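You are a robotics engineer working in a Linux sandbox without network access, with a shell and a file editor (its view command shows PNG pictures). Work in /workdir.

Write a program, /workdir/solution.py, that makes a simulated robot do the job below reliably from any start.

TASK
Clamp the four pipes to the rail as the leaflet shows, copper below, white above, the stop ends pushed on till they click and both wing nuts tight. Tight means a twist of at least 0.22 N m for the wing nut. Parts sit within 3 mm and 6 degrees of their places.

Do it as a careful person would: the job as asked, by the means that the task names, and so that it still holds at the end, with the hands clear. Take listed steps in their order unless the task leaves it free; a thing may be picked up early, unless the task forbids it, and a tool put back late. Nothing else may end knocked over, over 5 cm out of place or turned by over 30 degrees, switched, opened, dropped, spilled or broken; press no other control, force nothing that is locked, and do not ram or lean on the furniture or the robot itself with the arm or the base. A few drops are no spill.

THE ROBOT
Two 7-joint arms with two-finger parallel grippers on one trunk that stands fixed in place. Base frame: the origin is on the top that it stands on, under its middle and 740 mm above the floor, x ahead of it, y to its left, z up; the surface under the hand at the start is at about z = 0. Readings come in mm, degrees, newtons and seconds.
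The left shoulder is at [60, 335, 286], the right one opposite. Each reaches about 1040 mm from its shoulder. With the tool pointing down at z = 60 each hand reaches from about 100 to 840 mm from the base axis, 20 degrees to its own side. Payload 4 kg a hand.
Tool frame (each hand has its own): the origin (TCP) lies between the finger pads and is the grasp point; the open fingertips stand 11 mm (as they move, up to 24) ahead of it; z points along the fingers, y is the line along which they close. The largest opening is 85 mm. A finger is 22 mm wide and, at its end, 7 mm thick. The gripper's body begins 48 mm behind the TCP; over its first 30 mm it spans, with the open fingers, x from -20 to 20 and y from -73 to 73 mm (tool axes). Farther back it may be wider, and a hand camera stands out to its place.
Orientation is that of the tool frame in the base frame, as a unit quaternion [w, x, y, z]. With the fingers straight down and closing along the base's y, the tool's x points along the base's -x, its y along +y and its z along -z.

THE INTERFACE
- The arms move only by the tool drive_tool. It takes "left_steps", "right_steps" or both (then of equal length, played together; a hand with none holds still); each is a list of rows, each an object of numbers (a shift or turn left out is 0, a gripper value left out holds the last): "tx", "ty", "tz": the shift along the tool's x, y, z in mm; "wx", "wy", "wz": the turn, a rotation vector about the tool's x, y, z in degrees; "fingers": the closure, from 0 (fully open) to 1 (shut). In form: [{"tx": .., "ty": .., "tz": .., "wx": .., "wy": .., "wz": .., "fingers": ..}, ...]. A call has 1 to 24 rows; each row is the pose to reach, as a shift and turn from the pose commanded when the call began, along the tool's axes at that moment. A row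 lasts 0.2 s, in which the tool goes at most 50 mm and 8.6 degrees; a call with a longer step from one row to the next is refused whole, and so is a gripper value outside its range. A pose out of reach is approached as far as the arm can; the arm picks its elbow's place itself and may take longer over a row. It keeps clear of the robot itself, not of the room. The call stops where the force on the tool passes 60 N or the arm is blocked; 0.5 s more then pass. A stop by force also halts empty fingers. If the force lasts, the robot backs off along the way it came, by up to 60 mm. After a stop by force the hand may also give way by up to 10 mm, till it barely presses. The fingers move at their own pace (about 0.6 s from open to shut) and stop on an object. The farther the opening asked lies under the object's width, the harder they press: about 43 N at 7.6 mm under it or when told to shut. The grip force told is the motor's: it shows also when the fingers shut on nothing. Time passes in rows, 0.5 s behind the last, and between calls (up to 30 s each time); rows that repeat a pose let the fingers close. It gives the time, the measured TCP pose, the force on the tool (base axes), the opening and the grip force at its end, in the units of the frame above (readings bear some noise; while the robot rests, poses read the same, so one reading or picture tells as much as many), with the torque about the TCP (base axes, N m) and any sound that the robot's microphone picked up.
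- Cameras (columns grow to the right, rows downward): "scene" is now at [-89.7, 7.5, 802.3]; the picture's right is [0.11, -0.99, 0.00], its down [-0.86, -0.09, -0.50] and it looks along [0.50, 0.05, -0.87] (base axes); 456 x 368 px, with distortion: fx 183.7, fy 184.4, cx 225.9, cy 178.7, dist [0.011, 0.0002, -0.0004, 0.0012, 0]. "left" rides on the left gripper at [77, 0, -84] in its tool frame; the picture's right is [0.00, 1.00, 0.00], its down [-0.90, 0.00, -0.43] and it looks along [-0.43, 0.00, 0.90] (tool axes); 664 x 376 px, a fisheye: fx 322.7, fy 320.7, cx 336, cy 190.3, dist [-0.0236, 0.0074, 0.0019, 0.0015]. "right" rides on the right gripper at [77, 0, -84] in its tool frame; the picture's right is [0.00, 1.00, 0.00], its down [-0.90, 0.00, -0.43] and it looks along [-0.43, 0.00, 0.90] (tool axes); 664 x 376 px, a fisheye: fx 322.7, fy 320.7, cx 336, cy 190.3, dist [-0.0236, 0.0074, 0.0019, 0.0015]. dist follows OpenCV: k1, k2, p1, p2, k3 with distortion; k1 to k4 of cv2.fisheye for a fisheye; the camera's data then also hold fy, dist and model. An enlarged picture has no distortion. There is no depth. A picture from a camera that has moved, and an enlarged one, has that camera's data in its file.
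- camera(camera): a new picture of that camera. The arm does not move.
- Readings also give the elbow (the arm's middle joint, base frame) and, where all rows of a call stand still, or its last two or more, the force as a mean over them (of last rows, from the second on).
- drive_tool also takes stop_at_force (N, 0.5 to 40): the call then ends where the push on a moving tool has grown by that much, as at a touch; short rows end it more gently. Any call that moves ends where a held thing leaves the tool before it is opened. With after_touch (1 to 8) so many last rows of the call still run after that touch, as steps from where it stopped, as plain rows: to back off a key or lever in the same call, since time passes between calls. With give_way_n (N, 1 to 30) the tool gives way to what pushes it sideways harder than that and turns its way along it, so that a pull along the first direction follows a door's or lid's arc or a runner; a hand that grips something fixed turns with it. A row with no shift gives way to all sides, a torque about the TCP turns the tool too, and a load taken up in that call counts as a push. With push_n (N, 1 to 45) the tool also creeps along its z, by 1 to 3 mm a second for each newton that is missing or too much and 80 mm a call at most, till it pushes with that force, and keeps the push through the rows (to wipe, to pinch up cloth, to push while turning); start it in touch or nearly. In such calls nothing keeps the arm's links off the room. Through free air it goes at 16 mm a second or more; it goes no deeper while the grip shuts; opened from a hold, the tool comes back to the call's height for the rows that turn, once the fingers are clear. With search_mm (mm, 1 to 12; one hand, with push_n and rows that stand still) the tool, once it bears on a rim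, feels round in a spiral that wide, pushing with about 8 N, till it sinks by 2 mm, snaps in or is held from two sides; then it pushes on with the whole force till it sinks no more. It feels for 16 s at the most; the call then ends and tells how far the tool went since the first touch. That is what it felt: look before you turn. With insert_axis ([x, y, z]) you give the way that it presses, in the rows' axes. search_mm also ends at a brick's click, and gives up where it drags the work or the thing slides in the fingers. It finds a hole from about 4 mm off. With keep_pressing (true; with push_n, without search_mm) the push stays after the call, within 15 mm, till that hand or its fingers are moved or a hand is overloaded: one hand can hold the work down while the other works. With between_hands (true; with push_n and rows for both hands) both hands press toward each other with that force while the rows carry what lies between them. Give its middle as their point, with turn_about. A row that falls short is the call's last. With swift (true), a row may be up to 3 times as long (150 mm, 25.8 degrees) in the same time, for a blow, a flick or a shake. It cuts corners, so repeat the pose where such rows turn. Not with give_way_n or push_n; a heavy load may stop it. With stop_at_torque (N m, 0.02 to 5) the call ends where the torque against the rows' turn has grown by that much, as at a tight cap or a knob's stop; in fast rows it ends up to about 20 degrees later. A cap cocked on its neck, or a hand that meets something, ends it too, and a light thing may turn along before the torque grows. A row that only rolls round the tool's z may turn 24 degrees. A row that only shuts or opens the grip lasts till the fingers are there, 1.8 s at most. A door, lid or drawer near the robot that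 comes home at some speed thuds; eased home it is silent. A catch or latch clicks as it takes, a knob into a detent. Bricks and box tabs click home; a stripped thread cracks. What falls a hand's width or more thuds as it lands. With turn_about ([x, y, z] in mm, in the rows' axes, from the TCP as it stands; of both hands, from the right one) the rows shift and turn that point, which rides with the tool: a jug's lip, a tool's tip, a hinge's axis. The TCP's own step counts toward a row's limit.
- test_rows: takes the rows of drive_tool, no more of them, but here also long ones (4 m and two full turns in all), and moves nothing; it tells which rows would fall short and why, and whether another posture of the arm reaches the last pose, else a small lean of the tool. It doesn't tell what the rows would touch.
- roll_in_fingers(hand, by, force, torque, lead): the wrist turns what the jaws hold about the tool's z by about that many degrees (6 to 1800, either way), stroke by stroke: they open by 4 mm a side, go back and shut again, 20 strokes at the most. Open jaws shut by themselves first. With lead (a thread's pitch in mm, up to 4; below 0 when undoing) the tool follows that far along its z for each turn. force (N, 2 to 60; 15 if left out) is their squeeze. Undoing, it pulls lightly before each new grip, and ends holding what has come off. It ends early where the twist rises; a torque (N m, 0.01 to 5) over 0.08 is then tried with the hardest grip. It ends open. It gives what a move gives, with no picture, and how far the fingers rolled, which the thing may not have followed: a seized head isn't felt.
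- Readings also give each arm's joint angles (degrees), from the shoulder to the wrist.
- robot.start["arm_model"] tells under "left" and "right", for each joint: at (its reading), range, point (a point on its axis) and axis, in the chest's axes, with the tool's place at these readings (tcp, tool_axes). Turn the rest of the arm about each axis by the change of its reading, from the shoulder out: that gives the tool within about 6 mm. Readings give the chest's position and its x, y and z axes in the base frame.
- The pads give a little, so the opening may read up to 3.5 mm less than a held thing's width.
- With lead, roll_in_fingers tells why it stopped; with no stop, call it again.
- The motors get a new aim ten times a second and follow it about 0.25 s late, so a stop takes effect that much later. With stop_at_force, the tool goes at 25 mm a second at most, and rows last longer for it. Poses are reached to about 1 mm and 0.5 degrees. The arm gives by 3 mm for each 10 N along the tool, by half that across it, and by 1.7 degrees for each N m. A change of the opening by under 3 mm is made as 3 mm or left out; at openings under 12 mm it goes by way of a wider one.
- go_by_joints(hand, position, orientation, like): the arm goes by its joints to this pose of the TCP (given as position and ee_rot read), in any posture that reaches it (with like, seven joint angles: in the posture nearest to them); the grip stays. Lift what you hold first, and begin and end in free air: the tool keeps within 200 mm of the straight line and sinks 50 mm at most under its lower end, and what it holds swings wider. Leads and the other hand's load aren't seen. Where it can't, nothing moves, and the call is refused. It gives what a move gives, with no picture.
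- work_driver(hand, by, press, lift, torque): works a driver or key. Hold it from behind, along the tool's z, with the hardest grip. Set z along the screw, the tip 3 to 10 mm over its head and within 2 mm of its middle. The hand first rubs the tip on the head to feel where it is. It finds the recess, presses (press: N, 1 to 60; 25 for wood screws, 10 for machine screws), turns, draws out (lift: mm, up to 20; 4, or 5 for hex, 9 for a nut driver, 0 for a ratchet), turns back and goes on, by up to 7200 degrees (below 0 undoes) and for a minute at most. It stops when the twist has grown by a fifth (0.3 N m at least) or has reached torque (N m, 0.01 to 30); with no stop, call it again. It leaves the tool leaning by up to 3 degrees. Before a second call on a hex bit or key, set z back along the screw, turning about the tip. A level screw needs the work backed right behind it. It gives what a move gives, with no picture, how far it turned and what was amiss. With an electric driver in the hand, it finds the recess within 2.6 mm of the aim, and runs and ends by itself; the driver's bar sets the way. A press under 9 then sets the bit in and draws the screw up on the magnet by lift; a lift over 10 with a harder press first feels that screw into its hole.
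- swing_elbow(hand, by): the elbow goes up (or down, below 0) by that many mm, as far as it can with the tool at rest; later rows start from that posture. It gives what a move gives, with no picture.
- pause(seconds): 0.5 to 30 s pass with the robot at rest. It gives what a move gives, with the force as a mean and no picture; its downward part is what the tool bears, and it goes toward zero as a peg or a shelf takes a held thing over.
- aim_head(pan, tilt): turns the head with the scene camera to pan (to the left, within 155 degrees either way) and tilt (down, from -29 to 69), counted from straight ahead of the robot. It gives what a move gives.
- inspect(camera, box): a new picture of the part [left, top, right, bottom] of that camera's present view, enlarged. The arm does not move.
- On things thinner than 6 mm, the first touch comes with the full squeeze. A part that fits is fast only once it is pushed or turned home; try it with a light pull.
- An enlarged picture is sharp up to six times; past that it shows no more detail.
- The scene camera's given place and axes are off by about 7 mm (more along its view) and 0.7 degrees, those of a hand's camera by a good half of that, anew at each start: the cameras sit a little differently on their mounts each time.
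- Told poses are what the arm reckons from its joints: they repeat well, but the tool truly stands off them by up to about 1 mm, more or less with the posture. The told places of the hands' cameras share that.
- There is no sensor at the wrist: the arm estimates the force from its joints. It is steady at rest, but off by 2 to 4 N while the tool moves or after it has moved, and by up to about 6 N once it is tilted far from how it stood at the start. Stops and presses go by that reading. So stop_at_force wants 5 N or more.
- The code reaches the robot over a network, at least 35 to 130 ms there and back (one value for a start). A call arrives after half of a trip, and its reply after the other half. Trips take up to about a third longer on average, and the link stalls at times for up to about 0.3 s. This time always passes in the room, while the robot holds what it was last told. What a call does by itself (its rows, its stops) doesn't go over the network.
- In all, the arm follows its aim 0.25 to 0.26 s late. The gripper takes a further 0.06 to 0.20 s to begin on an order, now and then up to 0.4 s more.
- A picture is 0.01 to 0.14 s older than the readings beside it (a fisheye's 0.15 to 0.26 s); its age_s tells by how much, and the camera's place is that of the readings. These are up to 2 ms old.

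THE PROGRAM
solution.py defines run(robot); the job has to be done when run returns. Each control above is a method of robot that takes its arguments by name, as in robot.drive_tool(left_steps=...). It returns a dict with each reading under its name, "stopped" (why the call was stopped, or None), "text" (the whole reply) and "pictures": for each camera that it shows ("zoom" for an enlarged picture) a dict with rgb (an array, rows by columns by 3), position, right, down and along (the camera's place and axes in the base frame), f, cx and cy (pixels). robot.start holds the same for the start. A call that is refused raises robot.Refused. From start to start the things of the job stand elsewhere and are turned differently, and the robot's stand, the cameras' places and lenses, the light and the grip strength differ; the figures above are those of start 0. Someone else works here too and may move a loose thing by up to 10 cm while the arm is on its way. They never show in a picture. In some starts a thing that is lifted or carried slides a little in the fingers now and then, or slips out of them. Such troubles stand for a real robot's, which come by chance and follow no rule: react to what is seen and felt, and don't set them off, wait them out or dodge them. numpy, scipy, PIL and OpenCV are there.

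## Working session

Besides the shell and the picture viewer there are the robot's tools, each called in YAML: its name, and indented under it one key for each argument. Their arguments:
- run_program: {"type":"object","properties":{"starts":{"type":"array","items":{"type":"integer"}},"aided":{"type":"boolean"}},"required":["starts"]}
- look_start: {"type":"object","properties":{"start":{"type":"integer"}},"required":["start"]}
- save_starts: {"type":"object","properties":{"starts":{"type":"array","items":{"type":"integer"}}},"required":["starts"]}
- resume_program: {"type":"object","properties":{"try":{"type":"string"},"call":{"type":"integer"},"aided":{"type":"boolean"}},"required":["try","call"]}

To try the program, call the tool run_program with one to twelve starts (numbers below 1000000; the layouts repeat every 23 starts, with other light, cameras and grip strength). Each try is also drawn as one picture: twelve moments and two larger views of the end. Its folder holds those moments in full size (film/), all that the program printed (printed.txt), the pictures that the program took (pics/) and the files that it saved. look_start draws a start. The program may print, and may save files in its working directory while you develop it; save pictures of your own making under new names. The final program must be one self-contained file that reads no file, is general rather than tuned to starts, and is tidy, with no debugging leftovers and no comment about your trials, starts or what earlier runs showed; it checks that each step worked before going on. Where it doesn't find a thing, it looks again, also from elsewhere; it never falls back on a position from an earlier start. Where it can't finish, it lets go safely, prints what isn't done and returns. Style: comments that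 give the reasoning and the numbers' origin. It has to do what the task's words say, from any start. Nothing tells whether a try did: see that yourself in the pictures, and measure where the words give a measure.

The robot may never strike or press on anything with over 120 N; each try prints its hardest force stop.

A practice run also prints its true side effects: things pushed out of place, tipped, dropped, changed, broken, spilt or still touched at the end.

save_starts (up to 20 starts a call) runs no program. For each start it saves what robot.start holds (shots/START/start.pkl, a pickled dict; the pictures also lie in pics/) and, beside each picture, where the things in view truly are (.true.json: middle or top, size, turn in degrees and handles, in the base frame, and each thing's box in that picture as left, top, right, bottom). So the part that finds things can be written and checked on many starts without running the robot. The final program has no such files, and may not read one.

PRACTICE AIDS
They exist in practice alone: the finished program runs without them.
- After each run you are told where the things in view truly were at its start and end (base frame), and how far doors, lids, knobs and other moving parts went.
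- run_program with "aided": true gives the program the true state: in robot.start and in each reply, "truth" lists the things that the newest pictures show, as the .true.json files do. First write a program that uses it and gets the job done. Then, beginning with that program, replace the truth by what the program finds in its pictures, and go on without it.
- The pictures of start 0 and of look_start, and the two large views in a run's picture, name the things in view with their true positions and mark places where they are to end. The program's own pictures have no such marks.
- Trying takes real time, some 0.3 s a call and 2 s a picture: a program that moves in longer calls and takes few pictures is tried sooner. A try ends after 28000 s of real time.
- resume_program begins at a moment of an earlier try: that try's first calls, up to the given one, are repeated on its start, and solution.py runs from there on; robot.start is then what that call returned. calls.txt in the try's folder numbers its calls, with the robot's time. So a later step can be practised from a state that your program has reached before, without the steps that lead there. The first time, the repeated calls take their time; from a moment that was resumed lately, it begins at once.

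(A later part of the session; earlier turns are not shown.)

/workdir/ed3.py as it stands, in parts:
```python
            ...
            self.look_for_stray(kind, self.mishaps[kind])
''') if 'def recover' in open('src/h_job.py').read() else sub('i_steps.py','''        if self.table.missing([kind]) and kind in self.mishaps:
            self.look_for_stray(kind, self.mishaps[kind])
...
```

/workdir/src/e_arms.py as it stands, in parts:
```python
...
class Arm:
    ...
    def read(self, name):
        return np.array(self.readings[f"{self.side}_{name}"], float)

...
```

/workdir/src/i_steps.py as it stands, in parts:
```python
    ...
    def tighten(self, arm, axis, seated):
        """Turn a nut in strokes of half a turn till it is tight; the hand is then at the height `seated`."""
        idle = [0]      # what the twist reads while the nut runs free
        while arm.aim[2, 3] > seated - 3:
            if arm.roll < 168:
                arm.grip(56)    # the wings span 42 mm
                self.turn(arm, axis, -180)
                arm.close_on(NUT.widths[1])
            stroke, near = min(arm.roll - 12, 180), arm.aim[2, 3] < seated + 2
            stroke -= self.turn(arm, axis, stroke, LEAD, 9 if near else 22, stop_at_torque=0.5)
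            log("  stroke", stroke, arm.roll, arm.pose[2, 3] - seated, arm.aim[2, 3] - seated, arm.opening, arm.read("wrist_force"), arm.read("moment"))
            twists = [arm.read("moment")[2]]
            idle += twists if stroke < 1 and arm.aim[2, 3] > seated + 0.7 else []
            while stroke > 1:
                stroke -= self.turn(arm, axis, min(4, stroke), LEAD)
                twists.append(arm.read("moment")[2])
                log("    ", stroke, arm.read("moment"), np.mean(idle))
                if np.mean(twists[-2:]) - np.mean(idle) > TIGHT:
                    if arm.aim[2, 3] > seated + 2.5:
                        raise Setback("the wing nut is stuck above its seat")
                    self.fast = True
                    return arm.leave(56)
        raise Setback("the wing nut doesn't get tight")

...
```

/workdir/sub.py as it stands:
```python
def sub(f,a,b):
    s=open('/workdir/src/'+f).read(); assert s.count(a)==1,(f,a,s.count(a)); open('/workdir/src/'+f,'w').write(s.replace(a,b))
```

```bash
cd /workdir && python - <<'E'
from sub import sub
sub('i_steps.py','arm.opening, arm.read("wrist_force"), arm.read("moment"))\n            twists','arm.opening, arm.read("wrist_force"), arm.read("moment"), arm.read("elbow").round())\n            twists')
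E
./build.sh x_log.py; python -c "print([s%23 for s in (152,158,156,167,148,166,147)])"
```

```text
2388 solution.py
[14, 20, 18, 6, 10, 5, 9]
```

run_program:
  starts: [152,158,156,167,148,166,147]

```text
start 152: the program ran to its end; ended at 1594 s after 879 calls; force stops 0; side effects: none; picture: runs/047_start152/film.png
truly, at the start (base frame, mm): green clamp half middle [316.0, 119.0, 10.0], turned 108.0 degrees; black middle clamp middle [272.0, -125.0, 22.0], turned -5.0 degrees; green clamp half middle [172.0, -7.0, 10.0], turned 108.0 degrees; clamp cover plate middle [210.0, 245.0, 16.0], turned 137.0 degrees; green clamp half middle [535.0, -16.0, 10.0], turned 36.0 degrees; black middle clamp middle [434.0, 240.0, 22.0], turned -124.0 degrees; green clamp half middle [49.0, 106.0, 10.0], turned 123.0 degrees; clamp cover plate middle [160.0, 291.0, 16.0], turned 137.0 degrees; copper pipe length middle [612.0, -227.0, 25.0], turned 123.0 degrees; copper pipe length middle [645.0, -277.0, 25.0], turned 123.0 degrees; white pipe length middle [678.0, -327.0, 25.0], turned 123.0 degrees; white pipe length middle [711.0, -377.0, 25.0], turned 123.0 degrees; wing nut middle [624.0, -68.0, 9.0], turned -31.0 degrees; wing nut middle [644.0, -11.0, 9.0], turned -52.0 degrees; pipe stop end middle [564.0, -143.0, 14.0], turned -68.0 degrees; pipe stop end middle [754.0, -116.0, 14.0], turned 98.0 degrees
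truly, at the end (base frame, mm): green clamp half middle [357.0, -18.0, 32.0], turned 135.0 degrees; black middle clamp middle [357.0, -17.0, 64.0], turned -45.0 degrees; green clamp half middle [477.0, -138.0, 96.0], turned 135.0 degrees; clamp cover plate middle [477.0, -138.0, 108.0], turned 135.0 degrees; green clamp half middle [477.0, -137.0, 32.0], turned -45.0 degrees; black middle clamp middle [478.0, -138.0, 64.0], turned 135.0 degrees; green clamp half middle [358.0, -18.0, 96.0], turned -45.0 degrees; clamp cover plate middle [357.0, -18.0, 108.0], turned 135.0 degrees; copper pipe length middle [435.0, -60.0, 42.0], turned 45.0 degrees; copper pipe length middle [399.0, -95.0, 42.0], turned 45.0 degrees; white pipe length middle [435.0, -60.0, 86.0], turned 45.0 degrees; white pipe length middle [400.0, -96.0, 86.0], turned 45.0 degrees; wing nut middle [477.0, -138.0, 121.0], turned 174.0 degrees; wing nut middle [357.0, -18.0, 121.0], turned -101.0 degrees; pipe stop end middle [307.0, -2.0, 86.0], turned -131.0 degrees; pipe stop end middle [341.0, 34.0, 86.0], turned -135.0 degrees
ke 0.0 26.0 0.15 -0.3 18 [-0.3 -2.4 -1.5] [ 0.03  0.07 -0.28] [199.  -5. 500.]
[710 1275s]   stroke 153.92 172.9 -0.25 -0.39 17 [ 0.6  0.8 -1.2] [-0.22  0.26 -0.19] [179. -43. 440.]
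[711 1276s]      149.92 [-0.3   0.15  0.33] -0.03
[712 1277s]      145.92 [-0.04  0.1   0.39] -0.03
[713 1278s]      141.92 [0.27 0.19 0.55] -0.03
SAVED 17 call 715 cpu 203 wall 1490
[719 1288s]   leeway right 16.86
[730 1303s] examine wing nut 0.93 [  3.91   1.34   0.13   5.82 -18.02  18.92]
[730 1303s] pick right wing nut 8.45 [638.41 -15.83  25.17] [-142.14  -15.  ] 52 False
[731 1303s]   leeway right 29.3
[738 1319s]   short 0.11 [ 1.5 -1.3 -0.6]
[741 1322s] set down 2.85 [545.   70.    8.3] [-60.  45.]
[744 1334s] in hand wing nut 0.91 [-0.23 -0.22  0.85  0.    1.86 -0.  ] 42
[746 1339s]   short 0.31 [0.7 1.2 0.7]
[749 1342s]   leeway right 34.74
[752 1347s] examine wing nut 0.93 [ -0.66   7.28   0.     0.    -0.   178.71]
[752 1347s] pick right wing nut 2.22 [540.76  75.96  27.18] [-151.05    0.  ] 38 True
[756 1355s]   short -0.08 [1.2 0.5 0.2]
[762 1361s] in hand wing nut 0.95 [-0.09 -0.15 -0.52  0.   -0.31 -0.  ] 18
[767 1371s]   touch [0. 0.] -0.77 144.2 [-1.6 -2.3  2.2]
[772 1383s]   pull 143.1 143.1 [ 2.1  1.  -8.2] [ 0.11  0.21 -0.08]
[783 1404s]   stroke 0.0 47.6 5.23 5.5 18 [-1.2 -0.9 -0.4] [ 0.03 -0.16 -0.01] [ 160. -154.  655.]
[793 1424s]   stroke 0.0 47.0 4.73 4.88 18 [0.  0.5 0.1] [-0.1   0.13 -0.04] [ 164. -157.  655.]
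[803 1444s]   stroke 0.0 48.1 3.93 4.25 18 [-2.1 -4.2  2.3] [ 0.25 -0.24 -0.12] [ 158. -151.  654.]
[813 1464s]   stroke 0.0 46.6 3.13 3.63 18 [-0.5 -0.2  1. ] [-0.02 -0.04 -0.09] [ 166. -158.  655.]
[823 1484s]   stroke 0.0 48.0 3.13 3.0 17 [ 0.2 -0.1  3.7] [-0.16  0.08  0.06] [ 161. -152.  654.]
[833 1504s]   stroke 0.0 49.2 2.33 2.38 17 [1.5 0.5 0.1] [-0.13  0.27  0.02] [ 156. -147.  652.]
[843 1524s]   stroke 0.0 46.5 1.53 1.75 17 [ 1.4 -2.3  2.4] [-0.1   0.   -0.14] [ 164. -155.  654.]
[851 1541s]   stroke 0.0 52.1 0.93 1.13 17 [ 0.5 -2.3  1. ] [0.11 0.1  0.  ] [ 150. -138.  649.]
[858 1557s]   stroke 0.0 50.8 0.13 0.5 17 [-0.3 -3.6  0. ] [0.15 0.11 0.05] [ 153. -142.  651.]
[866 1574s]   stroke 0.0 53.1 -0.27 -0.12 17 [-0.5 -4.5  0. ] [ 0.29 -0.11  0.37] [ 148. -134.  648.]
[872 1585s]   stroke 160.58 186.6 -0.17 -0.19 17 [2.  0.1 0.4] [-0.13  0.27 -0.05] [ 226. -212.  654.]
[873 1586s]      156.58 [-0.24  0.05  0.41] -0.04
[874 1587s]      152.58 [0.09 0.   0.28] -0.04
[875 1588s]      148.58 [-0.05 -0.16  0.57] -0.04
[879 1594s] DONE

start 158: the program ran to its end; ended at 1638 s after 897 calls; force stops 0; side effects: none; picture: runs/047_start158/film.png
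truly, at the start (base frame, mm): green clamp half middle [382.0, 247.0, 10.0], turned 71.0 degrees; black middle clamp middle [185.0, -67.0, 22.0], turned 105.0 degrees; green clamp half middle [128.0, 2.0, 10.0], turned 140.0 degrees; clamp cover plate middle [245.0, 225.0, 16.0], turned 138.0 degrees; green clamp half middle [271.0, 61.0, 10.0], turned 149.0 degrees; black middle clamp middle [12.0, 215.0, 22.0], turned -58.0 degrees; green clamp half middle [184.0, 131.0, 10.0], turned 122.0 degrees; clamp cover plate middle [194.0, 271.0, 16.0], turned 138.0 degrees; copper pipe length middle [688.0, -181.0, 25.0], turned 117.0 degrees; copper pipe length middle [715.0, -235.0, 25.0], turned 117.0 degrees; white pipe length middle [742.0, -289.0, 25.0], turned 117.0 degrees; white pipe length middle [769.0, -342.0, 25.0], turned 117.0 degrees; wing nut middle [449.0, 116.0, 9.0], turned 25.0 degrees; wing nut middle [527.0, 104.0, 9.0], turned 46.0 degrees; pipe stop end middle [578.0, 15.0, 14.0], turned -156.0 degrees; pipe stop end middle [509.0, -8.0, 14.0], turned -8.0 degrees
truly, at the end (base frame, mm): green clamp half middle [357.0, -18.0, 32.0], turned 135.0 degrees; black middle clamp middle [478.0, -138.0, 64.0], turned 135.0 degrees; green clamp half middle [477.0, -138.0, 96.0], turned 135.0 degrees; clamp cover plate middle [477.0, -138.0, 108.0], turned 135.0 degrees; green clamp half middle [478.0, -138.0, 32.0], turned 135.0 degrees; black middle clamp middle [357.0, -17.0, 64.0], turned 135.0 degrees; green clamp half middle [357.0, -17.0, 96.0], turned 135.0 degrees; clamp cover plate middle [356.0, -18.0, 108.0], turned 135.0 degrees; copper pipe length middle [436.0, -61.0, 42.0], turned 45.0 degrees; copper pipe length middle [400.0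, -95.0, 42.0], turned 45.0 degrees; white pipe length middle [435.0, -60.0, 86.0], turned 45.0 degrees; white pipe length middle [400.0, -95.0, 86.0], turned 45.0 degrees; wing nut middle [477.0, -138.0, 121.0], turned -159.0 degrees; wing nut middle [357.0, -18.0, 121.0], turned -123.0 degrees; pipe stop end middle [341.0, 34.0, 86.0], turned 45.0 degrees; pipe stop end middle [306.0, -2.0, 42.0], turned -135.0 degrees
[-0.5  0.  -0.8] [ 0.01 -0.31  0.2 ] [ 228. -171.  637.]
[729 1302s]   stroke 0.0 43.4 0.82 0.66 18 [-1.1 -0.2 -0.5] [-0.02 -0.28  0.18] [ 227. -165.  635.]
[736 1318s]   stroke 0.0 43.3 0.02 0.03 18 [-1.3 -1.4 -0.8] [ 0.38 -0.21  0.24] [ 227. -166.  636.]
[742 1330s]   stroke 131.08 153.8 -0.28 -0.14 17 [-0.3 -1.4 -0.1] [ 0.1  -0.27  0.2 ] [ 261. -248.  646.]
[743 1331s]      127.08 [ 0.13 -0.41  0.58] 0.14
[744 1332s]      123.08 [ 0.09 -0.25  0.71] 0.14
SAVED 17 call 746 cpu 168 wall 1457
[749 1338s] examine wing nut 0.91 [ 0.41  0.04  0.44  0.39 -4.75  2.83]
[749 1338s] pick right wing nut 7.75 [537.23  94.42  24.74] [-43.09 -45.01] 52 False
[755 1353s]   short -0.32 [-2.4 -1.4  0.4]
[758 1357s] set down 2.45 [510.  105.    8.3] [-30.  45.]
[762 1369s] in hand wing nut 0.95 [ 0.6  -0.2  -0.7  -0.   -0.29  0.  ] 42
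[764 1376s]   short 0.38 [-0.7  0.4 -1.1]
[769 1383s] examine wing nut 0.89 [   0.18    1.27   -0.     -0.02   -0.   -178.01]
[769 1383s] pick right wing nut 2.34 [509.   105.8   27.18] [-118.76    0.  ] 38 True
[773 1390s]   short 0.11 [-0.7 -0.6 -0.8]
[779 1397s] in hand wing nut 0.83 [-0.8  -0.08  0.69 -0.   -0.67  0.  ] 18
[784 1407s]   touch [0. 0.] -0.37 144.7 [-0.9 -2.6  1.3]
[789 1419s]   pull 143.7 143.7 [ 0.6 -2.2 -7. ] [-0.05 -0.3   0.09]
[800 1440s]   stroke 0.0 37.1 5.73 6.02 18 [-2.  -3.8  0.3] [-0.16 -0.36  0.18] [ 154. -150.  654.]
[810 1460s]   stroke 0.0 37.5 4.83 5.4 18 [-1.1 -3.5  0.9] [-0.12 -0.14  0.37] [ 155. -149.  654.]
[820 1480s]   stroke 0.0 36.8 4.63 4.78 18 [-2.  -4.   0.6] [ 0.01 -0.51  0.07] [ 160. -155.  655.]
[830 1501s]   stroke 0.0 38.6 4.13 4.15 18 [-1.4 -3.7  1.1] [-0.19 -0.16  0.08] [ 157. -150.  654.]
[840 1521s]   stroke 0.0 38.3 3.63 3.53 18 [-1.6 -5.3  2.8] [-0.08 -0.33  0.33] [ 157. -150.  654.]
[850 1542s]   stroke 0.0 36.1 2.73 2.9 18 [-1.8 -3.   0.8] [-0.26 -0.43  0.23] [ 162. -156.  655.]
[860 1563s]   stroke 0.0 36.5 1.93 2.28 18 [-1.8 -3.8  0.2] [-0.17 -0.71  0.13] [ 161. -154.  654.]
[870 1584s]   stroke 0.0 38.6 1.23 1.65 18 [-1.5 -3.7  1. ] [-0.05 -0.44  0.25] [ 157. -148.  653.]
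[878 1602s]   stroke 0.0 42.3 0.93 1.03 18 [-1.  -4.5 -0.4] [ 0.05 -0.37  0.3 ] [ 147. -138.  650.]
[885 1618s]   stroke 0.0 42.6 0.33 0.4 17 [-0.5 -2.9  0.8] [ 0.24 -0.25  0.18] [ 147. -138.  650.]
[891 1629s]   stroke 145.97 166.1 0.33 0.28 17 [-0.2  0.  -0.9] [ 0.01 -0.5   0.16] [ 213. -203.  656.]
[892 1630s]      141.97 [ 0.51 -0.5   0.67] 0.19
[893 1631s]      137.97 [ 0.07 -0.35  0.73] 0.19
[897 1638s] DONE

start 156: the program ran to its end; ended at 1441 s after 821 calls; force stops 0; side effects: none; picture: runs/047_start156/film.png
truly, at the start (base frame, mm): green clamp half middle [285.0, 108.0, 10.0], turned 124.0 degrees; black middle clamp middle [98.0, -147.0, 22.0], turned 144.0 degrees; green clamp half middle [143.0, 17.0, 10.0], turned 137.0 degrees; clamp cover plate middle [170.0, 184.0, 16.0], turned 137.0 degrees; green clamp half middle [454.0, -43.0, 10.0], turned -49.0 degrees; black middle clamp middle [-53.0, 144.0, 22.0], turned 11.0 degrees; green clamp half middle [85.0, 68.0, 10.0], turned 124.0 degrees; clamp cover plate middle [120.0, 230.0, 16.0], turned 137.0 degrees; copper pipe length middle [528.0, -292.0, 25.0], turned 136.0 degrees; copper pipe length middle [571.0, -333.0, 25.0], turned 136.0 degrees; white pipe length middle [615.0, -375.0, 25.0], turned 136.0 degrees; white pipe length middle [658.0, -416.0, 25.0], turned 136.0 degrees; wing nut middle [520.0, -57.0, 9.0], turned 20.0 degrees; wing nut middle [246.0, 222.0, 9.0], turned 146.0 degrees; pipe stop end middle [408.0, 75.0, 14.0], turned 93.0 degrees; pipe stop end middle [554.0, -135.0, 14.0], turned 111.0 degrees
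truly, at the end (base frame, mm): green clamp half middle [407.0, -209.0, 32.0], turned -45.0 degrees; black middle clamp middle [407.0, -209.0, 64.0], turned 135.0 degrees; green clamp half middle [406.0, -209.0, 96.0], turned 135.0 degrees; clamp cover plate middle [406.0, -209.0, 108.0], turned 135.0 degrees; green clamp half middle [287.0, -88.0, 32.0], turned 135.0 degrees; black middle clamp middle [287.0, -88.0, 64.0], turned -45.0 degrees; green clamp half middle [287.0, -88.0, 96.0], turned 135.0 degrees; clamp cover plate middle [287.0, -88.0, 108.0], turned -45.0 degrees; copper pipe length middle [329.0, -165.0, 42.0], turned 45.0 degrees; copper pipe length middle [364.0, -130.0, 42.0], turned 45.0 degrees; white pipe length middle [364.0, -131.0, 86.0], turned 45.0 degrees; white pipe length middle [328.0, -165.0, 86.0], turned 45.0 degrees; wing nut middle [407.0, -209.0, 121.0], turned -154.0 degrees; wing nut middle [286.0, -88.0, 121.0], turned 52.0 degrees; pipe stop end middle [271.0, -37.0, 86.0], turned 45.0 degrees; pipe stop end middle [235.0, -72.0, 42.0], turned 45.0 degrees
52 0.55 0.12] [173. -26. 554.]
[692 1209s]   stroke 0.0 43.9 0.99 0.87 18 [ 0.7 -2.7  1.5] [ 0.38  0.16 -0.01] [ 209. -288.  677.]
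[700 1226s]   stroke 0.0 57.9 0.29 0.25 18 [ 0.6 -4.3  1.7] [0.21 0.22 0.03] [ 191. -237.  675.]
[706 1238s]   stroke 119.34 159.7 -0.01 0.03 17 [-0.5 -1.6  0.4] [ 0.29 -0.2   0.05] [ 213. -299.  676.]
[707 1239s]      115.34 [0.11 0.13 0.41] 0.02
[708 1240s]      111.34 [ 0.73 -0.16  0.63] 0.02
SAVED 17 call 710 cpu 190 wall 1454
[713 1246s] examine wing nut 0.94 [ 0.27  0.02 -2.    0.07 -1.61  1.53]
[713 1246s] pick right wing nut 7.57 [249.93 227.05  25.34] [-123.83   15.  ] 52 False
[718 1255s]   short -0.58 [ 1.4 -4.1  1.5]
[721 1259s] set down 2.88 [335.  140.    8.3] [-30. -60.]
[724 1268s] in hand wing nut 0.97 [-0.66 -0.16 -0.66  0.   -0.78  0.  ] 42
[726 1273s]   short -0.81 [ 2.2 -1.1  5. ]
[732 1283s] examine wing nut 0.96 [  -0.07    2.73   -0.      0.01    0.   -179.89]
[732 1283s] pick right wing nut 2.21 [337.39 138.68  27.18] [-120.34    0.  ] 38 True
[736 1290s]   short 0.02 [ 1.2 -1.8  1.7]
[742 1296s] in hand wing nut 0.93 [ 0.17 -0.13  0.25 -0.   -0.43  0.  ] 18
[746 1302s]   touch [0. 0.] -0.65 144.7 [-0.3 -6.5  5.5]
[749 1309s]   pull 144.0 144.0 [ 3.  -2.6 -6.8] [ 0.43  0.33 -0.05]
[755 1319s]   stroke 0.0 79.0 6.45 6.11 18 [  1.4 -10.2   3.3] [0.53 0.46 0.  ] [  37. -108.  643.]
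[760 1328s]   stroke 0.0 84.2 6.25 5.55 18 [-1.2 -6.6  1.1] [ 0.28  0.2  -0.02] [  70. -161.  671.]
[765 1338s]   stroke 0.0 93.3 4.85 4.98 18 [ 2.7 -8.7  2.2] [0.27 0.54 0.01] [  84. -176.  677.]
[771 1349s]   stroke 0.0 110.2 4.85 4.35 18 [-1.5 -7.   1.3] [0.07 0.09 0.03] [  40. -113.  646.]
[777 1359s]   stroke 0.0 110.3 3.85 3.73 18 [ 0.4 -8.   0.4] [0.04 0.25 0.1 ] [  41. -112.  646.]
[783 1370s]   stroke 0.0 110.7 3.45 3.1 18 [ 0.1 -9.8  2. ] [0.21 0.31 0.  ] [  40. -112.  646.]
[789 1381s]   stroke 0.0 111.2 2.75 2.48 18 [-0.2 -7.4  2.6] [-0.13  0.18  0.08] [  39. -110.  644.]
[795 1391s]   stroke 0.0 110.7 2.15 1.85 18 [-0.5 -9.2  3.5] [ 0.3   0.1  -0.08] [  38. -108.  643.]
[801 1404s]   stroke 0.0 58.9 1.45 1.23 18 [ 0.9 -5.6  4.6] [ 0.03  0.2  -0.06] [ 177. -264.  685.]
[808 1419s]   stroke 0.0 78.6 0.95 0.6 18 [ 0.3 -5.3  2.4] [0.05 0.07 0.  ] [ 123. -214.  685.]
[813 1429s]   stroke 99.11 130.7 0.35 0.32 17 [ 0.2 -2.8  3.7] [ 0.24  0.09 -0.12] [ 264. -324.  654.]
[814 1430s]      95.11 [0.03 0.04 0.18] 0.01
[815 1431s]      91.11 [-0.04  0.12  0.59] 0.01
[816 1432s]      87.11 [0.2  0.07 0.55] 0.01
[821 1441s] DONE

start 167: the program ran to its end; ended at 1423 s after 808 calls; force stops 0; side effects: none; picture: runs/047_start167/film.png
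truly, at the start (base frame, mm): green clamp half middle [30.0, 174.0, 10.0], turned -47.0 degrees; black middle clamp middle [263.0, 28.0, 22.0], turned -143.0 degrees; green clamp half middle [131.0, -40.0, 10.0], turned 151.0 degrees; clamp cover plate middle [292.0, 123.0, 16.0], turned 105.0 degrees; green clamp half middle [419.0, 61.0, 10.0], turned -47.0 degrees; black middle clamp middle [342.0, -245.0, 22.0], turned -113.0 degrees; green clamp half middle [135.0, 80.0, 10.0], turned 135.0 degrees; clamp cover plate middle [274.0, 189.0, 16.0], turned 105.0 degrees; copper pipe length middle [577.0, -300.0, 25.0], turned 135.0 degrees; copper pipe length middle [620.0, -343.0, 25.0], turned 135.0 degrees; white pipe length middle [662.0, -385.0, 25.0], turned 135.0 degrees; white pipe length middle [704.0, -428.0, 25.0], turned 135.0 degrees; wing nut middle [426.0, 154.0, 9.0], turned -45.0 degrees; wing nut middle [325.0, 51.0, 9.0], turned 102.0 degrees; pipe stop end middle [388.0, -320.0, 14.0], turned 57.0 degrees; pipe stop end middle [314.0, -46.0, 14.0], turned 114.0 degrees
truly, at the end (base frame, mm): green clamp half middle [358.0, -88.0, 32.0], turned 135.0 degrees; black middle clamp middle [478.0, -209.0, 64.0], turned 135.0 degrees; green clamp half middle [357.0, -88.0, 96.0], turned 135.0 degrees; clamp cover plate middle [478.0, -208.0, 108.0], turned 135.0 degrees; green clamp half middle [478.0, -208.0, 32.0], turned -45.0 degrees; black middle clamp middle [357.0, -88.0, 64.0], turned -45.0 degrees; green clamp half middle [478.0, -209.0, 96.0], turned 135.0 degrees; clamp cover plate middle [358.0, -88.0, 108.0], turned 135.0 degrees; copper pipe length middle [435.0, -130.0, 42.0], turned 45.0 degrees; copper pipe length middle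 [400.0, -166.0, 42.0], turned 45.0 degrees; white pipe length middle [435.0, -131.0, 86.0], turned 45.0 degrees; white pipe length middle [400.0, -166.0, 86.0], turned 45.0 degrees; wing nut middle [357.0, -88.0, 121.0], turned 153.0 degrees; wing nut middle [477.0, -209.0, 121.0], turned -154.0 degrees; pipe stop end middle [306.0, -73.0, 86.0], turned 45.0 degrees; pipe stop end middle [342.0, -37.0, 86.0], turned -136.0 degrees
 0.05] [231. -25. 520.]
[669 1165s]   stroke 0.0 104.1 1.39 1.42 18 [-0.4  2.3  1.1] [ 0.07  0.07 -0.05] [230. -25. 521.]
[675 1177s]   stroke 0.0 49.1 0.89 0.79 18 [-0.4  2.2  0.3] [0.03 0.07 0.15] [ 256. -286.  656.]
[683 1195s]   stroke 0.0 70.4 0.69 0.17 17 [-0.4  2.1  0.6] [0.12 0.07 0.02] [ 232. -197.  646.]
[689 1207s]   stroke 117.01 168.3 0.39 -0.05 17 [-0.9 -0.3  0.7] [0.12 0.14 0.11] [ 254. -279.  656.]
[690 1208s]      113.01 [0.17 0.23 0.39] 0.03
[691 1209s]      109.01 [-0.03  0.03  0.72] 0.03
SAVED 17 call 693 cpu 197 wall 1419
[699 1224s] examine wing nut 0.95 [-1.51  0.04 -1.58  0.12  3.02 -1.93]
[699 1224s] pick left wing nut 6.57 [415.94 143.9   24.26] [43.82 45.  ] 52 False
[704 1233s]   short -0.47 [ 0.6 -2.1  0. ]
[707 1236s] set down 2.74 [510.   35.    8.3] [ 60.   -45.75]
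[710 1243s] in hand wing nut 1.0 [-1.01  0.38 -1.39 -0.    0.88  0.  ] 42
[712 1248s]   short 1.05 [-0.8 -0.6  1.2]
[718 1258s] examine wing nut 0.96 [ -0.26  -0.9   -0.    -0.01   0.   179.26]
[718 1258s] pick left wing nut 2.2 [509.32  34.35  27.18] [-210.6    0. ] 38 True
[722 1265s]   short -0.19 [ 0.9 -0.2  0.1]
[728 1273s] in hand wing nut 0.95 [-0.75  0.3  -0.95  0.   -0.89 -0.  ] 18
[733 1282s]   touch [0. 0.] -0.56 144.1 [-0.1  0.2  1.9]
[736 1289s]   pull 143.3 143.3 [ 1.4  0.6 -9.2] [ 0.05 -0.04  0.03]
[742 1299s]   stroke 0.0 78.1 5.94 6.1 18 [-5.1  1.  -0.6] [ 0.04 -0.26  0.02] [306. 187. 596.]
[748 1310s]   stroke 0.0 91.8 5.24 5.47 18 [-4.7 -0.1 -0.4] [0.07 0.29 0.18] [372. 213. 543.]
[754 1321s]   stroke 0.0 91.9 4.84 4.85 18 [-5.5  1.6 -0.6] [ 0.16 -0.12  0.2 ] [373. 212. 541.]
[760 1332s]   stroke 0.0 91.8 4.44 4.22 18 [-3.7  0.4  0.5] [0.46 0.05 0.24] [373. 212. 541.]
[766 1343s]   stroke 0.0 91.7 3.54 3.6 18 [-3.4  1.4 -1.1] [-0.05  0.05  0.23] [374. 213. 541.]
[772 1354s]   stroke 0.0 92.1 2.94 2.97 18 [-5.5  4.2  0. ] [-0.17  0.03  0.09] [374. 213. 541.]
[778 1365s]   stroke 0.0 92.0 1.84 2.35 18 [-4.2  0.1  0.8] [ 0.21  0.25 -0.04] [375. 212. 540.]
[784 1376s]   stroke 0.0 91.9 1.24 1.72 18 [-4.5  1.   0.6] [-0.23  0.03  0.26] [375. 212. 538.]
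[790 1389s]   stroke 0.0 36.3 0.64 1.1 18 [-3.1 -1.   0.3] [0.02 0.02 0.08] [144.  76. 611.]
[796 1402s]   stroke 0.0 24.6 0.14 0.5 18 [-2.7  0.3 -1.4] [ 0.12 -0.19 -0.13] [ 76.   5. 552.]
[801 1411s]   stroke 124.34 138.6 0.14 0.31 17 [ 1.2 -0.9 -1. ] [-0.32  0.27 -0.01] [ 45. -55. 455.]
[802 1412s]      120.34 [-0.32  0.32  0.75] 0.13
[803 1413s]      116.34 [-0.31  0.33  0.64] 0.13
[808 1423s] DONE

start 148: the program ran to its end; ended at 1621 s after 892 calls; force stops 0; side effects: none; picture: runs/047_start148/film.png
truly, at the start (base frame, mm): green clamp half middle [318.0, 81.0, 10.0], turned -180.0 degrees; black middle clamp middle [-8.0, 188.0, 22.0], turned 93.0 degrees; green clamp half middle [158.0, -89.0, 10.0], turned 143.0 degrees; clamp cover plate middle [218.0, 146.0, 16.0], turned 133.0 degrees; green clamp half middle [137.0, -26.0, 10.0], turned -54.0 degrees; black middle clamp middle [413.0, 157.0, 22.0], turned 56.0 degrees; green clamp half middle [94.0, 92.0, 10.0], turned 148.0 degrees; clamp cover plate middle [172.0, 196.0, 16.0], turned 133.0 degrees; copper pipe length middle [616.0, -340.0, 25.0], turned 155.0 degrees; copper pipe length middle [670.0, -366.0, 25.0], turned 155.0 degrees; white pipe length middle [724.0, -391.0, 25.0], turned 155.0 degrees; white pipe length middle [779.0, -417.0, 25.0], turned 155.0 degrees; wing nut middle [266.0, -112.0, 9.0], turned -20.0 degrees; wing nut middle [473.0, 13.0, 9.0], turned -116.0 degrees; pipe stop end middle [557.0, -81.0, 14.0], turned 7.0 degrees; pipe stop end middle [600.0, -129.0, 14.0], turned 16.0 degrees
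truly, at the end (base frame, mm): green clamp half middle [478.0, -208.0, 32.0], turned 135.0 degrees; black middle clamp middle [358.0, -88.0, 64.0], turned 135.0 degrees; green clamp half middle [477.0, -208.0, 96.0], turned 135.0 degrees; clamp cover plate middle [477.0, -209.0, 108.0], turned 135.0 degrees; green clamp half middle [357.0, -88.0, 32.0], turned -45.0 degrees; black middle clamp middle [478.0, -208.0, 64.0], turned -45.0 degrees; green clamp half middle [357.0, -88.0, 96.0], turned 135.0 degrees; clamp cover plate middle [358.0, -88.0, 108.0], turned 135.0 degrees; copper pipe length middle [435.0, -130.0, 42.0], turned 45.0 degrees; copper pipe length middle [399.0, -165.0, 42.0], turned 45.0 degrees; white pipe length middle [435.0, -130.0, 86.0], turned 45.0 degrees; white pipe length middle [400.0, -166.0, 86.0], turned 45.0 degrees; wing nut middle [477.0, -209.0, 121.0], turned 30.0 degrees; wing nut middle [357.0, -88.0, 121.0], turned 51.0 degrees; pipe stop end middle [341.0, -37.0, 42.0], turned -135.0 degrees; pipe stop end middle [342.0, -37.0, 86.0], turned -135.0 degrees
  0.26 -0.1 ] [ 236. -214.  650.]
[761 1368s]   stroke 0.0 74.6 -0.53 -0.69 17 [-1.8 -3.1  0.2] [-0.12  0.22 -0.08] [ 235. -206.  648.]
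[768 1384s]   stroke 0.0 74.8 -1.53 -1.31 17 [-0.9 -4.9  0.8] [ 0.01  0.18 -0.14] [ 236. -204.  647.]
[774 1398s]   stroke 115.93 172.3 -1.03 -1.54 17 [ 1.7 -0.5 -1.3] [ 0.13  0.33 -0.07] [ 254. -280.  656.]
[775 1399s]      111.93 [-0.06  0.15  0.49] -0.11
[776 1400s]      107.93 [0.36 0.04 0.36] -0.11
SAVED 17 call 778 cpu 218 wall 1626
[781 1408s] examine wing nut 0.91 [ 0.89  0.32 -0.54 -5.36 15.18 20.6 ]
[781 1408s] pick right wing nut 6.88 [460.37  20.36  24.26] [-25.49  45.  ] 52 False
[786 1419s]   short -0.09 [ 2.2 -0.6 -0.4]
[789 1423s] set down 2.3 [475.   70.    8.3] [-60.   -48.64]
[790 1423s]   leeway right 31.65
[795 1438s] in hand wing nut 0.98 [-0.96 -0.27  0.57 -0.    5.96  0.  ] 42
[797 1443s]   short 1.02 [ 3.5  0.2 -0.6]
[802 1451s] examine wing nut 0.94 [-0.29 -0.91  0.    0.   -0.    0.03]
[802 1451s] pick right wing nut 2.25 [474.8   70.93  27.19] [-150.27    0.  ] 38 True
[806 1458s]   short 0.21 [ 2.3 -0.1  0.8]
[812 1465s] in hand wing nut 0.86 [-0.45 -0.38  0.34  0.   -0.3   0.  ] 18
[816 1472s]   touch [0. 0.] 0.43 146.3 [ 1.9  0.2 -0.1]
[819 1479s]   pull 144.0 144.0 [ -0.5  -6.5 -13.6] [0.06 0.32 0.  ]
[825 1490s]   stroke 0.0 83.1 6.23 6.09 17 [-0.5 -6.4 -0.6] [ 0.07  0.48 -0.05] [ 85. -64. 611.]
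[830 1500s]   stroke 0.0 95.7 5.43 5.53 16 [ 0.7 -5.9  1.2] [ 0.02  0.51 -0.18] [ 97. -93. 631.]
[836 1511s]   stroke 0.0 97.6 4.83 4.92 17 [-1.4 -7.5  0.4] [ 0.21  0.11 -0.07] [ 105. -107.  640.]
[842 1523s]   stroke 0.0 100.3 4.53 4.31 16 [-0.8 -6.4 -0.1] [ 0.    0.24 -0.28] [ 106. -109.  641.]
[848 1534s]   stroke 0.0 100.7 3.43 3.68 17 [-1.  -6.1 -0.2] [-0.14  0.45 -0.1 ] [ 106. -109.  641.]
[854 1545s]   stroke 0.0 101.2 2.73 3.06 17 [-0.5 -5.3  0.4] [-0.16  0.31 -0.05] [ 107. -108.  641.]
[860 1557s]   stroke 0.0 101.9 2.63 2.43 16 [-0.8 -5.6 -1.1] [-0.09  0.16 -0.05] [ 107. -108.  640.]
[866 1568s]   stroke 0.0 102.1 1.73 1.81 16 [-2.8 -5.7 -0.7] [-0.01 -0.07 -0.05] [ 107. -107.  640.]
[872 1581s]   stroke 0.0 46.3 2.13 1.18 17 [-0.1 -5.2  0.3] [ 0.04  0.05 -0.2 ] [ 242. -288.  663.]
[879 1598s]   stroke 0.0 79.3 1.13 0.56 17 [-0.1 -4.5  1.1] [-0.04 -0.07 -0.03] [ 158. -191.  671.]
[884 1608s]   stroke 105.47 130.8 0.73 0.3 17 [ 0.4 -1.   1.4] [ 0.16 -0.09 -0.16] [ 317. -349.  619.]
[885 1609s]      101.47 [0.2  0.42 0.35] -0.1
[886 1610s]      97.47 [ 0.3  -0.02  0.55] -0.1
[892 1621s] DONE

start 166: the program ran to its end; ended at 1554 s after 885 calls; force stops 0; side effects: none; picture: runs/047_start166/film.png
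truly, at the start (base frame, mm): green clamp half middle [522.0, 94.0, 10.0], turned -42.0 degrees; black middle clamp middle [356.0, 82.0, 22.0], turned -47.0 degrees; green clamp half middle [162.0, 35.0, 10.0], turned 94.0 degrees; clamp cover plate middle [243.0, 219.0, 16.0], turned 112.0 degrees; green clamp half middle [296.0, 142.0, 10.0], turned 112.0 degrees; black middle clamp middle [372.0, 270.0, 22.0], turned -171.0 degrees; green clamp half middle [62.0, 120.0, 10.0], turned 154.0 degrees; clamp cover plate middle [218.0, 283.0, 16.0], turned 112.0 degrees; copper pipe length middle [675.0, -241.0, 25.0], turned 154.0 degrees; copper pipe length middle [729.0, -268.0, 25.0], turned 154.0 degrees; white pipe length middle [783.0, -295.0, 25.0], turned 154.0 degrees; white pipe length middle [837.0, -322.0, 25.0], turned 154.0 degrees; wing nut middle [606.0, -24.0, 9.0], turned 163.0 degrees; wing nut middle [335.0, -35.0, 9.0], turned 29.0 degrees; pipe stop end middle [491.0, -12.0, 14.0], turned 73.0 degrees; pipe stop end middle [267.0, -99.0, 14.0], turned 11.0 degrees
truly, at the end (base frame, mm): green clamp half middle [513.0, -173.0, 32.0], turned -45.0 degrees; black middle clamp middle [513.0, -173.0, 64.0], turned -45.0 degrees; green clamp half middle [513.0, -173.0, 96.0], turned 135.0 degrees; clamp cover plate middle [513.0, -173.0, 108.0], turned 135.0 degrees; green clamp half middle [393.0, -53.0, 32.0], turned -45.0 degrees; black middle clamp middle [393.0, -53.0, 64.0], turned 135.0 degrees; green clamp half middle [393.0, -53.0, 96.0], turned 135.0 degrees; clamp cover plate middle [393.0, -53.0, 108.0], turned -45.0 degrees; copper pipe length middle [471.0, -96.0, 42.0], turned 45.0 degrees; copper pipe length middle [435.0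, -130.0, 42.0], turned 45.0 degrees; white pipe length middle [470.0, -95.0, 86.0], turned 45.0 degrees; white pipe length middle [435.0, -131.0, 86.0], turned 45.0 degrees; wing nut middle [392.0, -53.0, 121.0], turned 38.0 degrees; wing nut middle [513.0, -173.0, 121.0], turned -127.0 degrees; pipe stop end middle [377.0, -1.0, 86.0], turned -133.0 degrees; pipe stop end middle [378.0, -2.0, 42.0], turned -135.0 degrees
32.5 0.41 -0.19 18 [ 1.8 -0.8  0.5] [0.24 0.22 0.23] [ 336. -385.  598.]
[760 1334s]   stroke 135.82 196.7 -0.39 -0.34 17 [ 0.9 -0.5  0.4] [0.28 0.19 0.08] [ 282. -265.  637.]
[761 1335s]      131.82 [0.08 0.09 0.49] 0.04
[762 1336s]      127.82 [ 0.4  -0.04  0.36] 0.04
[763 1337s]      123.82 [0.08 0.29 0.61] 0.04
[764 1338s]      119.82 [-0.17  0.29  0.56] 0.04
SAVED 17 call 766 cpu 234 wall 1522
[769 1344s] examine wing nut 0.93 [ 2.06  0.37  0.08  1.03 -5.63  9.46]
[769 1344s] pick right wing nut 7.49 [608.49 -17.15  25.25] [-107.18   15.  ] 52 False
[774 1353s]   short -0.07 [ 0.2 -0.3 -0.4]
[777 1356s] set down 2.71 [545.   70.    8.3] [-60. -60.]
[778 1356s]   leeway right 16.6
[788 1377s] in hand wing nut 0.93 [-0.78 -0.19 -0.35  0.    0.02 -0.  ] 42
   LW 790 drive_tool 21.0 [ 466. -272.  382.] [ 456. -231.  387.]
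[790 1383s]   short -0.24 [ 5.  -0.6  2.2]
   LW 791 drive_tool 21.0 [ 466. -272.  382.] [ 456. -231.  387.]
[795 1390s] examine wing nut 0.95 [-0.59  2.63  0.    0.   -0.    0.72]
[795 1390s] pick right wing nut 2.21 [546.81  68.    27.18] [-149.61    0.  ] 38 True
[799 1397s]   short 0.01 [ 1.4 -1.7  2. ]
[805 1403s] in hand wing nut 0.92 [-0.93 -0.19 -0.23  0.   -0.69  0.  ] 18
[809 1409s]   touch [0. 0.] -0.14 144.7 [-0.3 -2.4  4. ]
[812 1416s]   pull 143.5 143.5 [-1.1 -2.5 -8.1] [0.35 0.21 0.14]
[818 1426s]   stroke 0.0 82.6 6.06 6.12 18 [ 0.1 -6.6  1.4] [0.17 0.42 0.23] [ 99. -14. 561.]
[823 1436s]   stroke 0.0 94.7 5.46 5.55 18 [-0.2 -5.8  2.5] [0.08 0.35 0.15] [108. -39. 587.]
[829 1447s]   stroke 0.0 97.0 5.16 4.94 18 [-3.1 -1.8  1.6] [0.21 0.3  0.08] [115. -55. 599.]
[835 1458s]   stroke 0.0 99.7 3.66 4.33 18 [-2.9 -0.7  0.8] [0.12 0.3  0.11] [116. -55. 600.]
[841 1468s]   stroke 0.0 100.0 3.56 3.7 18 [-2.5 -2.8 -0.2] [0.35 0.31 0.21] [116. -55. 600.]
[847 1480s]   stroke 0.0 100.1 2.76 3.08 18 [-2.6 -2.5  2.4] [0.2  0.35 0.08] [116. -54. 599.]
[853 1490s]   stroke 0.0 99.9 2.56 2.45 18 [-2.3 -4.7 -0.3] [0.04 0.25 0.12] [115. -53. 598.]
[859 1501s]   stroke 0.0 100.3 1.36 1.83 18 [-2.7 -2.9  0.5] [ 0.19  0.31 -0.1 ] [115. -52. 597.]
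[865 1514s]   stroke 0.0 42.4 1.36 1.2 18 [-1.4 -0.2  1.6] [0.25 0.43 0.14] [ 265. -260.  647.]
[872 1531s]   stroke 0.0 77.7 0.76 0.58 18 [-2.3  0.   0.4] [0.1  0.13 0.21] [ 171. -149.  649.]
[877 1540s]   stroke 88.37 110.4 -0.04 0.29 17 [ 2.5 -0.7  0.5] [0.36 0.3  0.37] [ 371. -342.  569.]
[878 1541s]      84.37 [0.22 0.48 0.49] 0.1
[879 1542s]      80.37 [-0.05  0.12  0.75] 0.1
[885 1554s] DONE

start 147: the program ran to its end; ended at 1362 s after 817 calls; force stops 0; side effects: none; picture: runs/047_start147/film.png
truly, at the start (base frame, mm): green clamp half middle [269.0, 83.0, 10.0], turned 47.0 degrees; black middle clamp middle [224.0, -42.0, 22.0], turned -14.0 degrees; green clamp half middle [127.0, 42.0, 10.0], turned 147.0 degrees; clamp cover plate middle [310.0, 155.0, 16.0], turned 123.0 degrees; green clamp half middle [400.0, 119.0, 10.0], turned -141.0 degrees; black middle clamp middle [190.0, 24.0, 22.0], turned -43.0 degrees; green clamp half middle [114.0, 139.0, 10.0], turned 141.0 degrees; clamp cover plate middle [273.0, 212.0, 16.0], turned 123.0 degrees; copper pipe length middle [641.0, -266.0, 25.0], turned 144.0 degrees; copper pipe length middle [690.0, -301.0, 25.0], turned 144.0 degrees; white pipe length middle [739.0, -336.0, 25.0], turned 144.0 degrees; white pipe length middle [787.0, -371.0, 25.0], turned 144.0 degrees; wing nut middle [624.0, -58.0, 9.0], turned 173.0 degrees; wing nut middle [474.0, 34.0, 9.0], turned -173.0 degrees; pipe stop end middle [509.0, -76.0, 14.0], turned -118.0 degrees; pipe stop end middle [535.0, -15.0, 14.0], turned -125.0 degrees
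truly, at the end (base frame, mm): green clamp half middle [357.0, -88.0, 32.0], turned 135.0 degrees; black middle clamp middle [477.0, -208.0, 64.0], turned -45.0 degrees; green clamp half middle [478.0, -208.0, 96.0], turned 135.0 degrees; clamp cover plate middle [478.0, -208.0, 108.0], turned 136.0 degrees; green clamp half middle [478.0, -208.0, 32.0], turned -45.0 degrees; black middle clamp middle [357.0, -87.0, 64.0], turned -45.0 degrees; green clamp half middle [357.0, -88.0, 96.0], turned 135.0 degrees; clamp cover plate middle [357.0, -87.0, 108.0], turned 135.0 degrees; copper pipe length middle [436.0, -131.0, 42.0], turned 45.0 degrees; copper pipe length middle [400.0, -166.0, 42.0], turned 45.0 degrees; white pipe length middle [435.0, -130.0, 86.0], turned 45.0 degrees; white pipe length middle [400.0, -165.0, 86.0], turned 45.0 degrees; wing nut middle [477.0, -209.0, 121.0], turned 5.0 degrees; wing nut middle [357.0, -88.0, 121.0], turned 26.0 degrees; pipe stop end middle [341.0, -36.0, 86.0], turned 46.0 degrees; pipe stop end middle [306.0, -73.0, 42.0], turned 45.0 degrees
42.6 0.84 0.98 16 [-1.5 -3.8  0.2] [ 0.   -0.17  0.38] [ 277. -346.  646.]
[693 1146s]   stroke 0.0 34.8 0.44 0.39 17 [-2.6 -2.7  2. ] [-0.09 -0.35  0.23] [ 308. -413.  615.]
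[700 1160s]   stroke 84.67 157.7 0.24 0.05 17 [-1.7 -0.1  1.2] [-0.14 -0.14  0.05] [ 248. -259.  656.]
[701 1161s]      80.67 [ 0.05 -0.5   0.58] 0.22
[702 1162s]      76.67 [-0.21 -0.03  0.57] 0.22
[703 1163s]      72.67 [0.06 0.03 0.72] 0.22
[704 1164s]      68.67 [0.05 0.1  0.8 ] 0.22
SAVED 17 call 706 cpu 175 wall 1382
[709 1172s] examine wing nut 0.94 [ 0.11 -0.   -0.14  0.04  1.01 -3.03]
[709 1172s] pick right wing nut 7.51 [473.59  40.5   25.32] [-83.6  15. ] 52 False
[714 1180s]   short -0.35 [-3.2 -0.8  0.7]
[717 1184s] set down 2.37 [510.   35.    8.3] [-60. -60.]
[718 1184s]   leeway right 18.79
[721 1193s] in hand wing nut 0.95 [-0.04 -0.07 -0.25  0.   -1.13 -0.  ] 42
[723 1199s]   short -1.01 [-1.7 -0.8  2.5]
[728 1206s] examine wing nut 0.95 [-0.69  1.64  0.    0.   -0.    0.66]
[728 1206s] pick right wing nut 2.18 [511.41  33.91  27.18] [-149.7    0. ] 38 True
[732 1213s]   short -0.38 [-2.1 -0.1  0.7]
[738 1219s] in hand wing nut 0.91 [-0.58 -0.07 -0.65  0.   -0.36  0.  ] 18
[742 1226s]   touch [0. 0.] -0.67 144.0 [-3.1 -1.   3.9]
[745 1232s]   pull 142.9 142.9 [-1.8  0.2 -7.8] [ 0.04 -0.25  0.23]
[751 1242s]   stroke 0.0 84.2 5.53 5.69 18 [-1.5 -3.  -0.4] [-0.26  0.02  0.2 ] [ 81. -51. 600.]
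[756 1250s]   stroke 0.0 86.9 5.53 5.13 18 [-2.9 -4.2  0.8] [0.24 0.02 0.34] [ 112. -121.  647.]
[761 1260s]   stroke 0.0 96.0 4.93 4.55 18 [-6.9 -3.8  0.1] [-0.02 -0.41  0.38] [ 124. -142.  657.]
[767 1271s]   stroke 0.0 110.2 3.73 3.93 18 [-2.6 -4.6  0.1] [ 0.11 -0.2   0.28] [ 95. -81. 623.]
[773 1282s]   stroke 0.0 110.1 3.53 3.3 18 [-0.7 -4.5  2.6] [-0.03  0.02  0.19] [ 95. -80. 623.]
[779 1292s]   stroke 0.0 110.1 2.53 2.68 18 [-1.9 -6.1  0.9] [ 0.28 -0.06  0.29] [ 95. -79. 622.]
[785 1302s]   stroke 0.0 110.8 1.73 2.05 18 [-2.4 -4.2  0.2] [ 0.   -0.2   0.23] [ 95. -79. 622.]
[791 1312s]   stroke 0.0 110.4 1.23 1.43 18 [-0.8 -4.5  0.1] [0.2  0.06 0.3 ] [ 95. -79. 622.]
[797 1325s]   stroke 0.0 54.8 1.03 0.8 18 [-2.  -4.2  0.3] [ 0.27 -0.04  0.21] [ 226. -270.  668.]
[803 1338s]   stroke 0.0 36.7 -0.17 0.21 18 [-2.7 -0.6  1. ] [ 0.12 -0.09  0.2 ] [ 312. -347.  622.]
[809 1348s]   stroke 57.9 81.5 -0.07 -0.19 17 [-1.8 -0.4  0. ] [-0.12 -0.39  0.35] [ 410. -391.  511.]
[810 1349s]      53.9 [ 0.04 -0.23  0.81] 0.24
[811 1350s]      49.9 [ 0.34 -0.64  1.26] 0.24
[817 1362s] DONE
```

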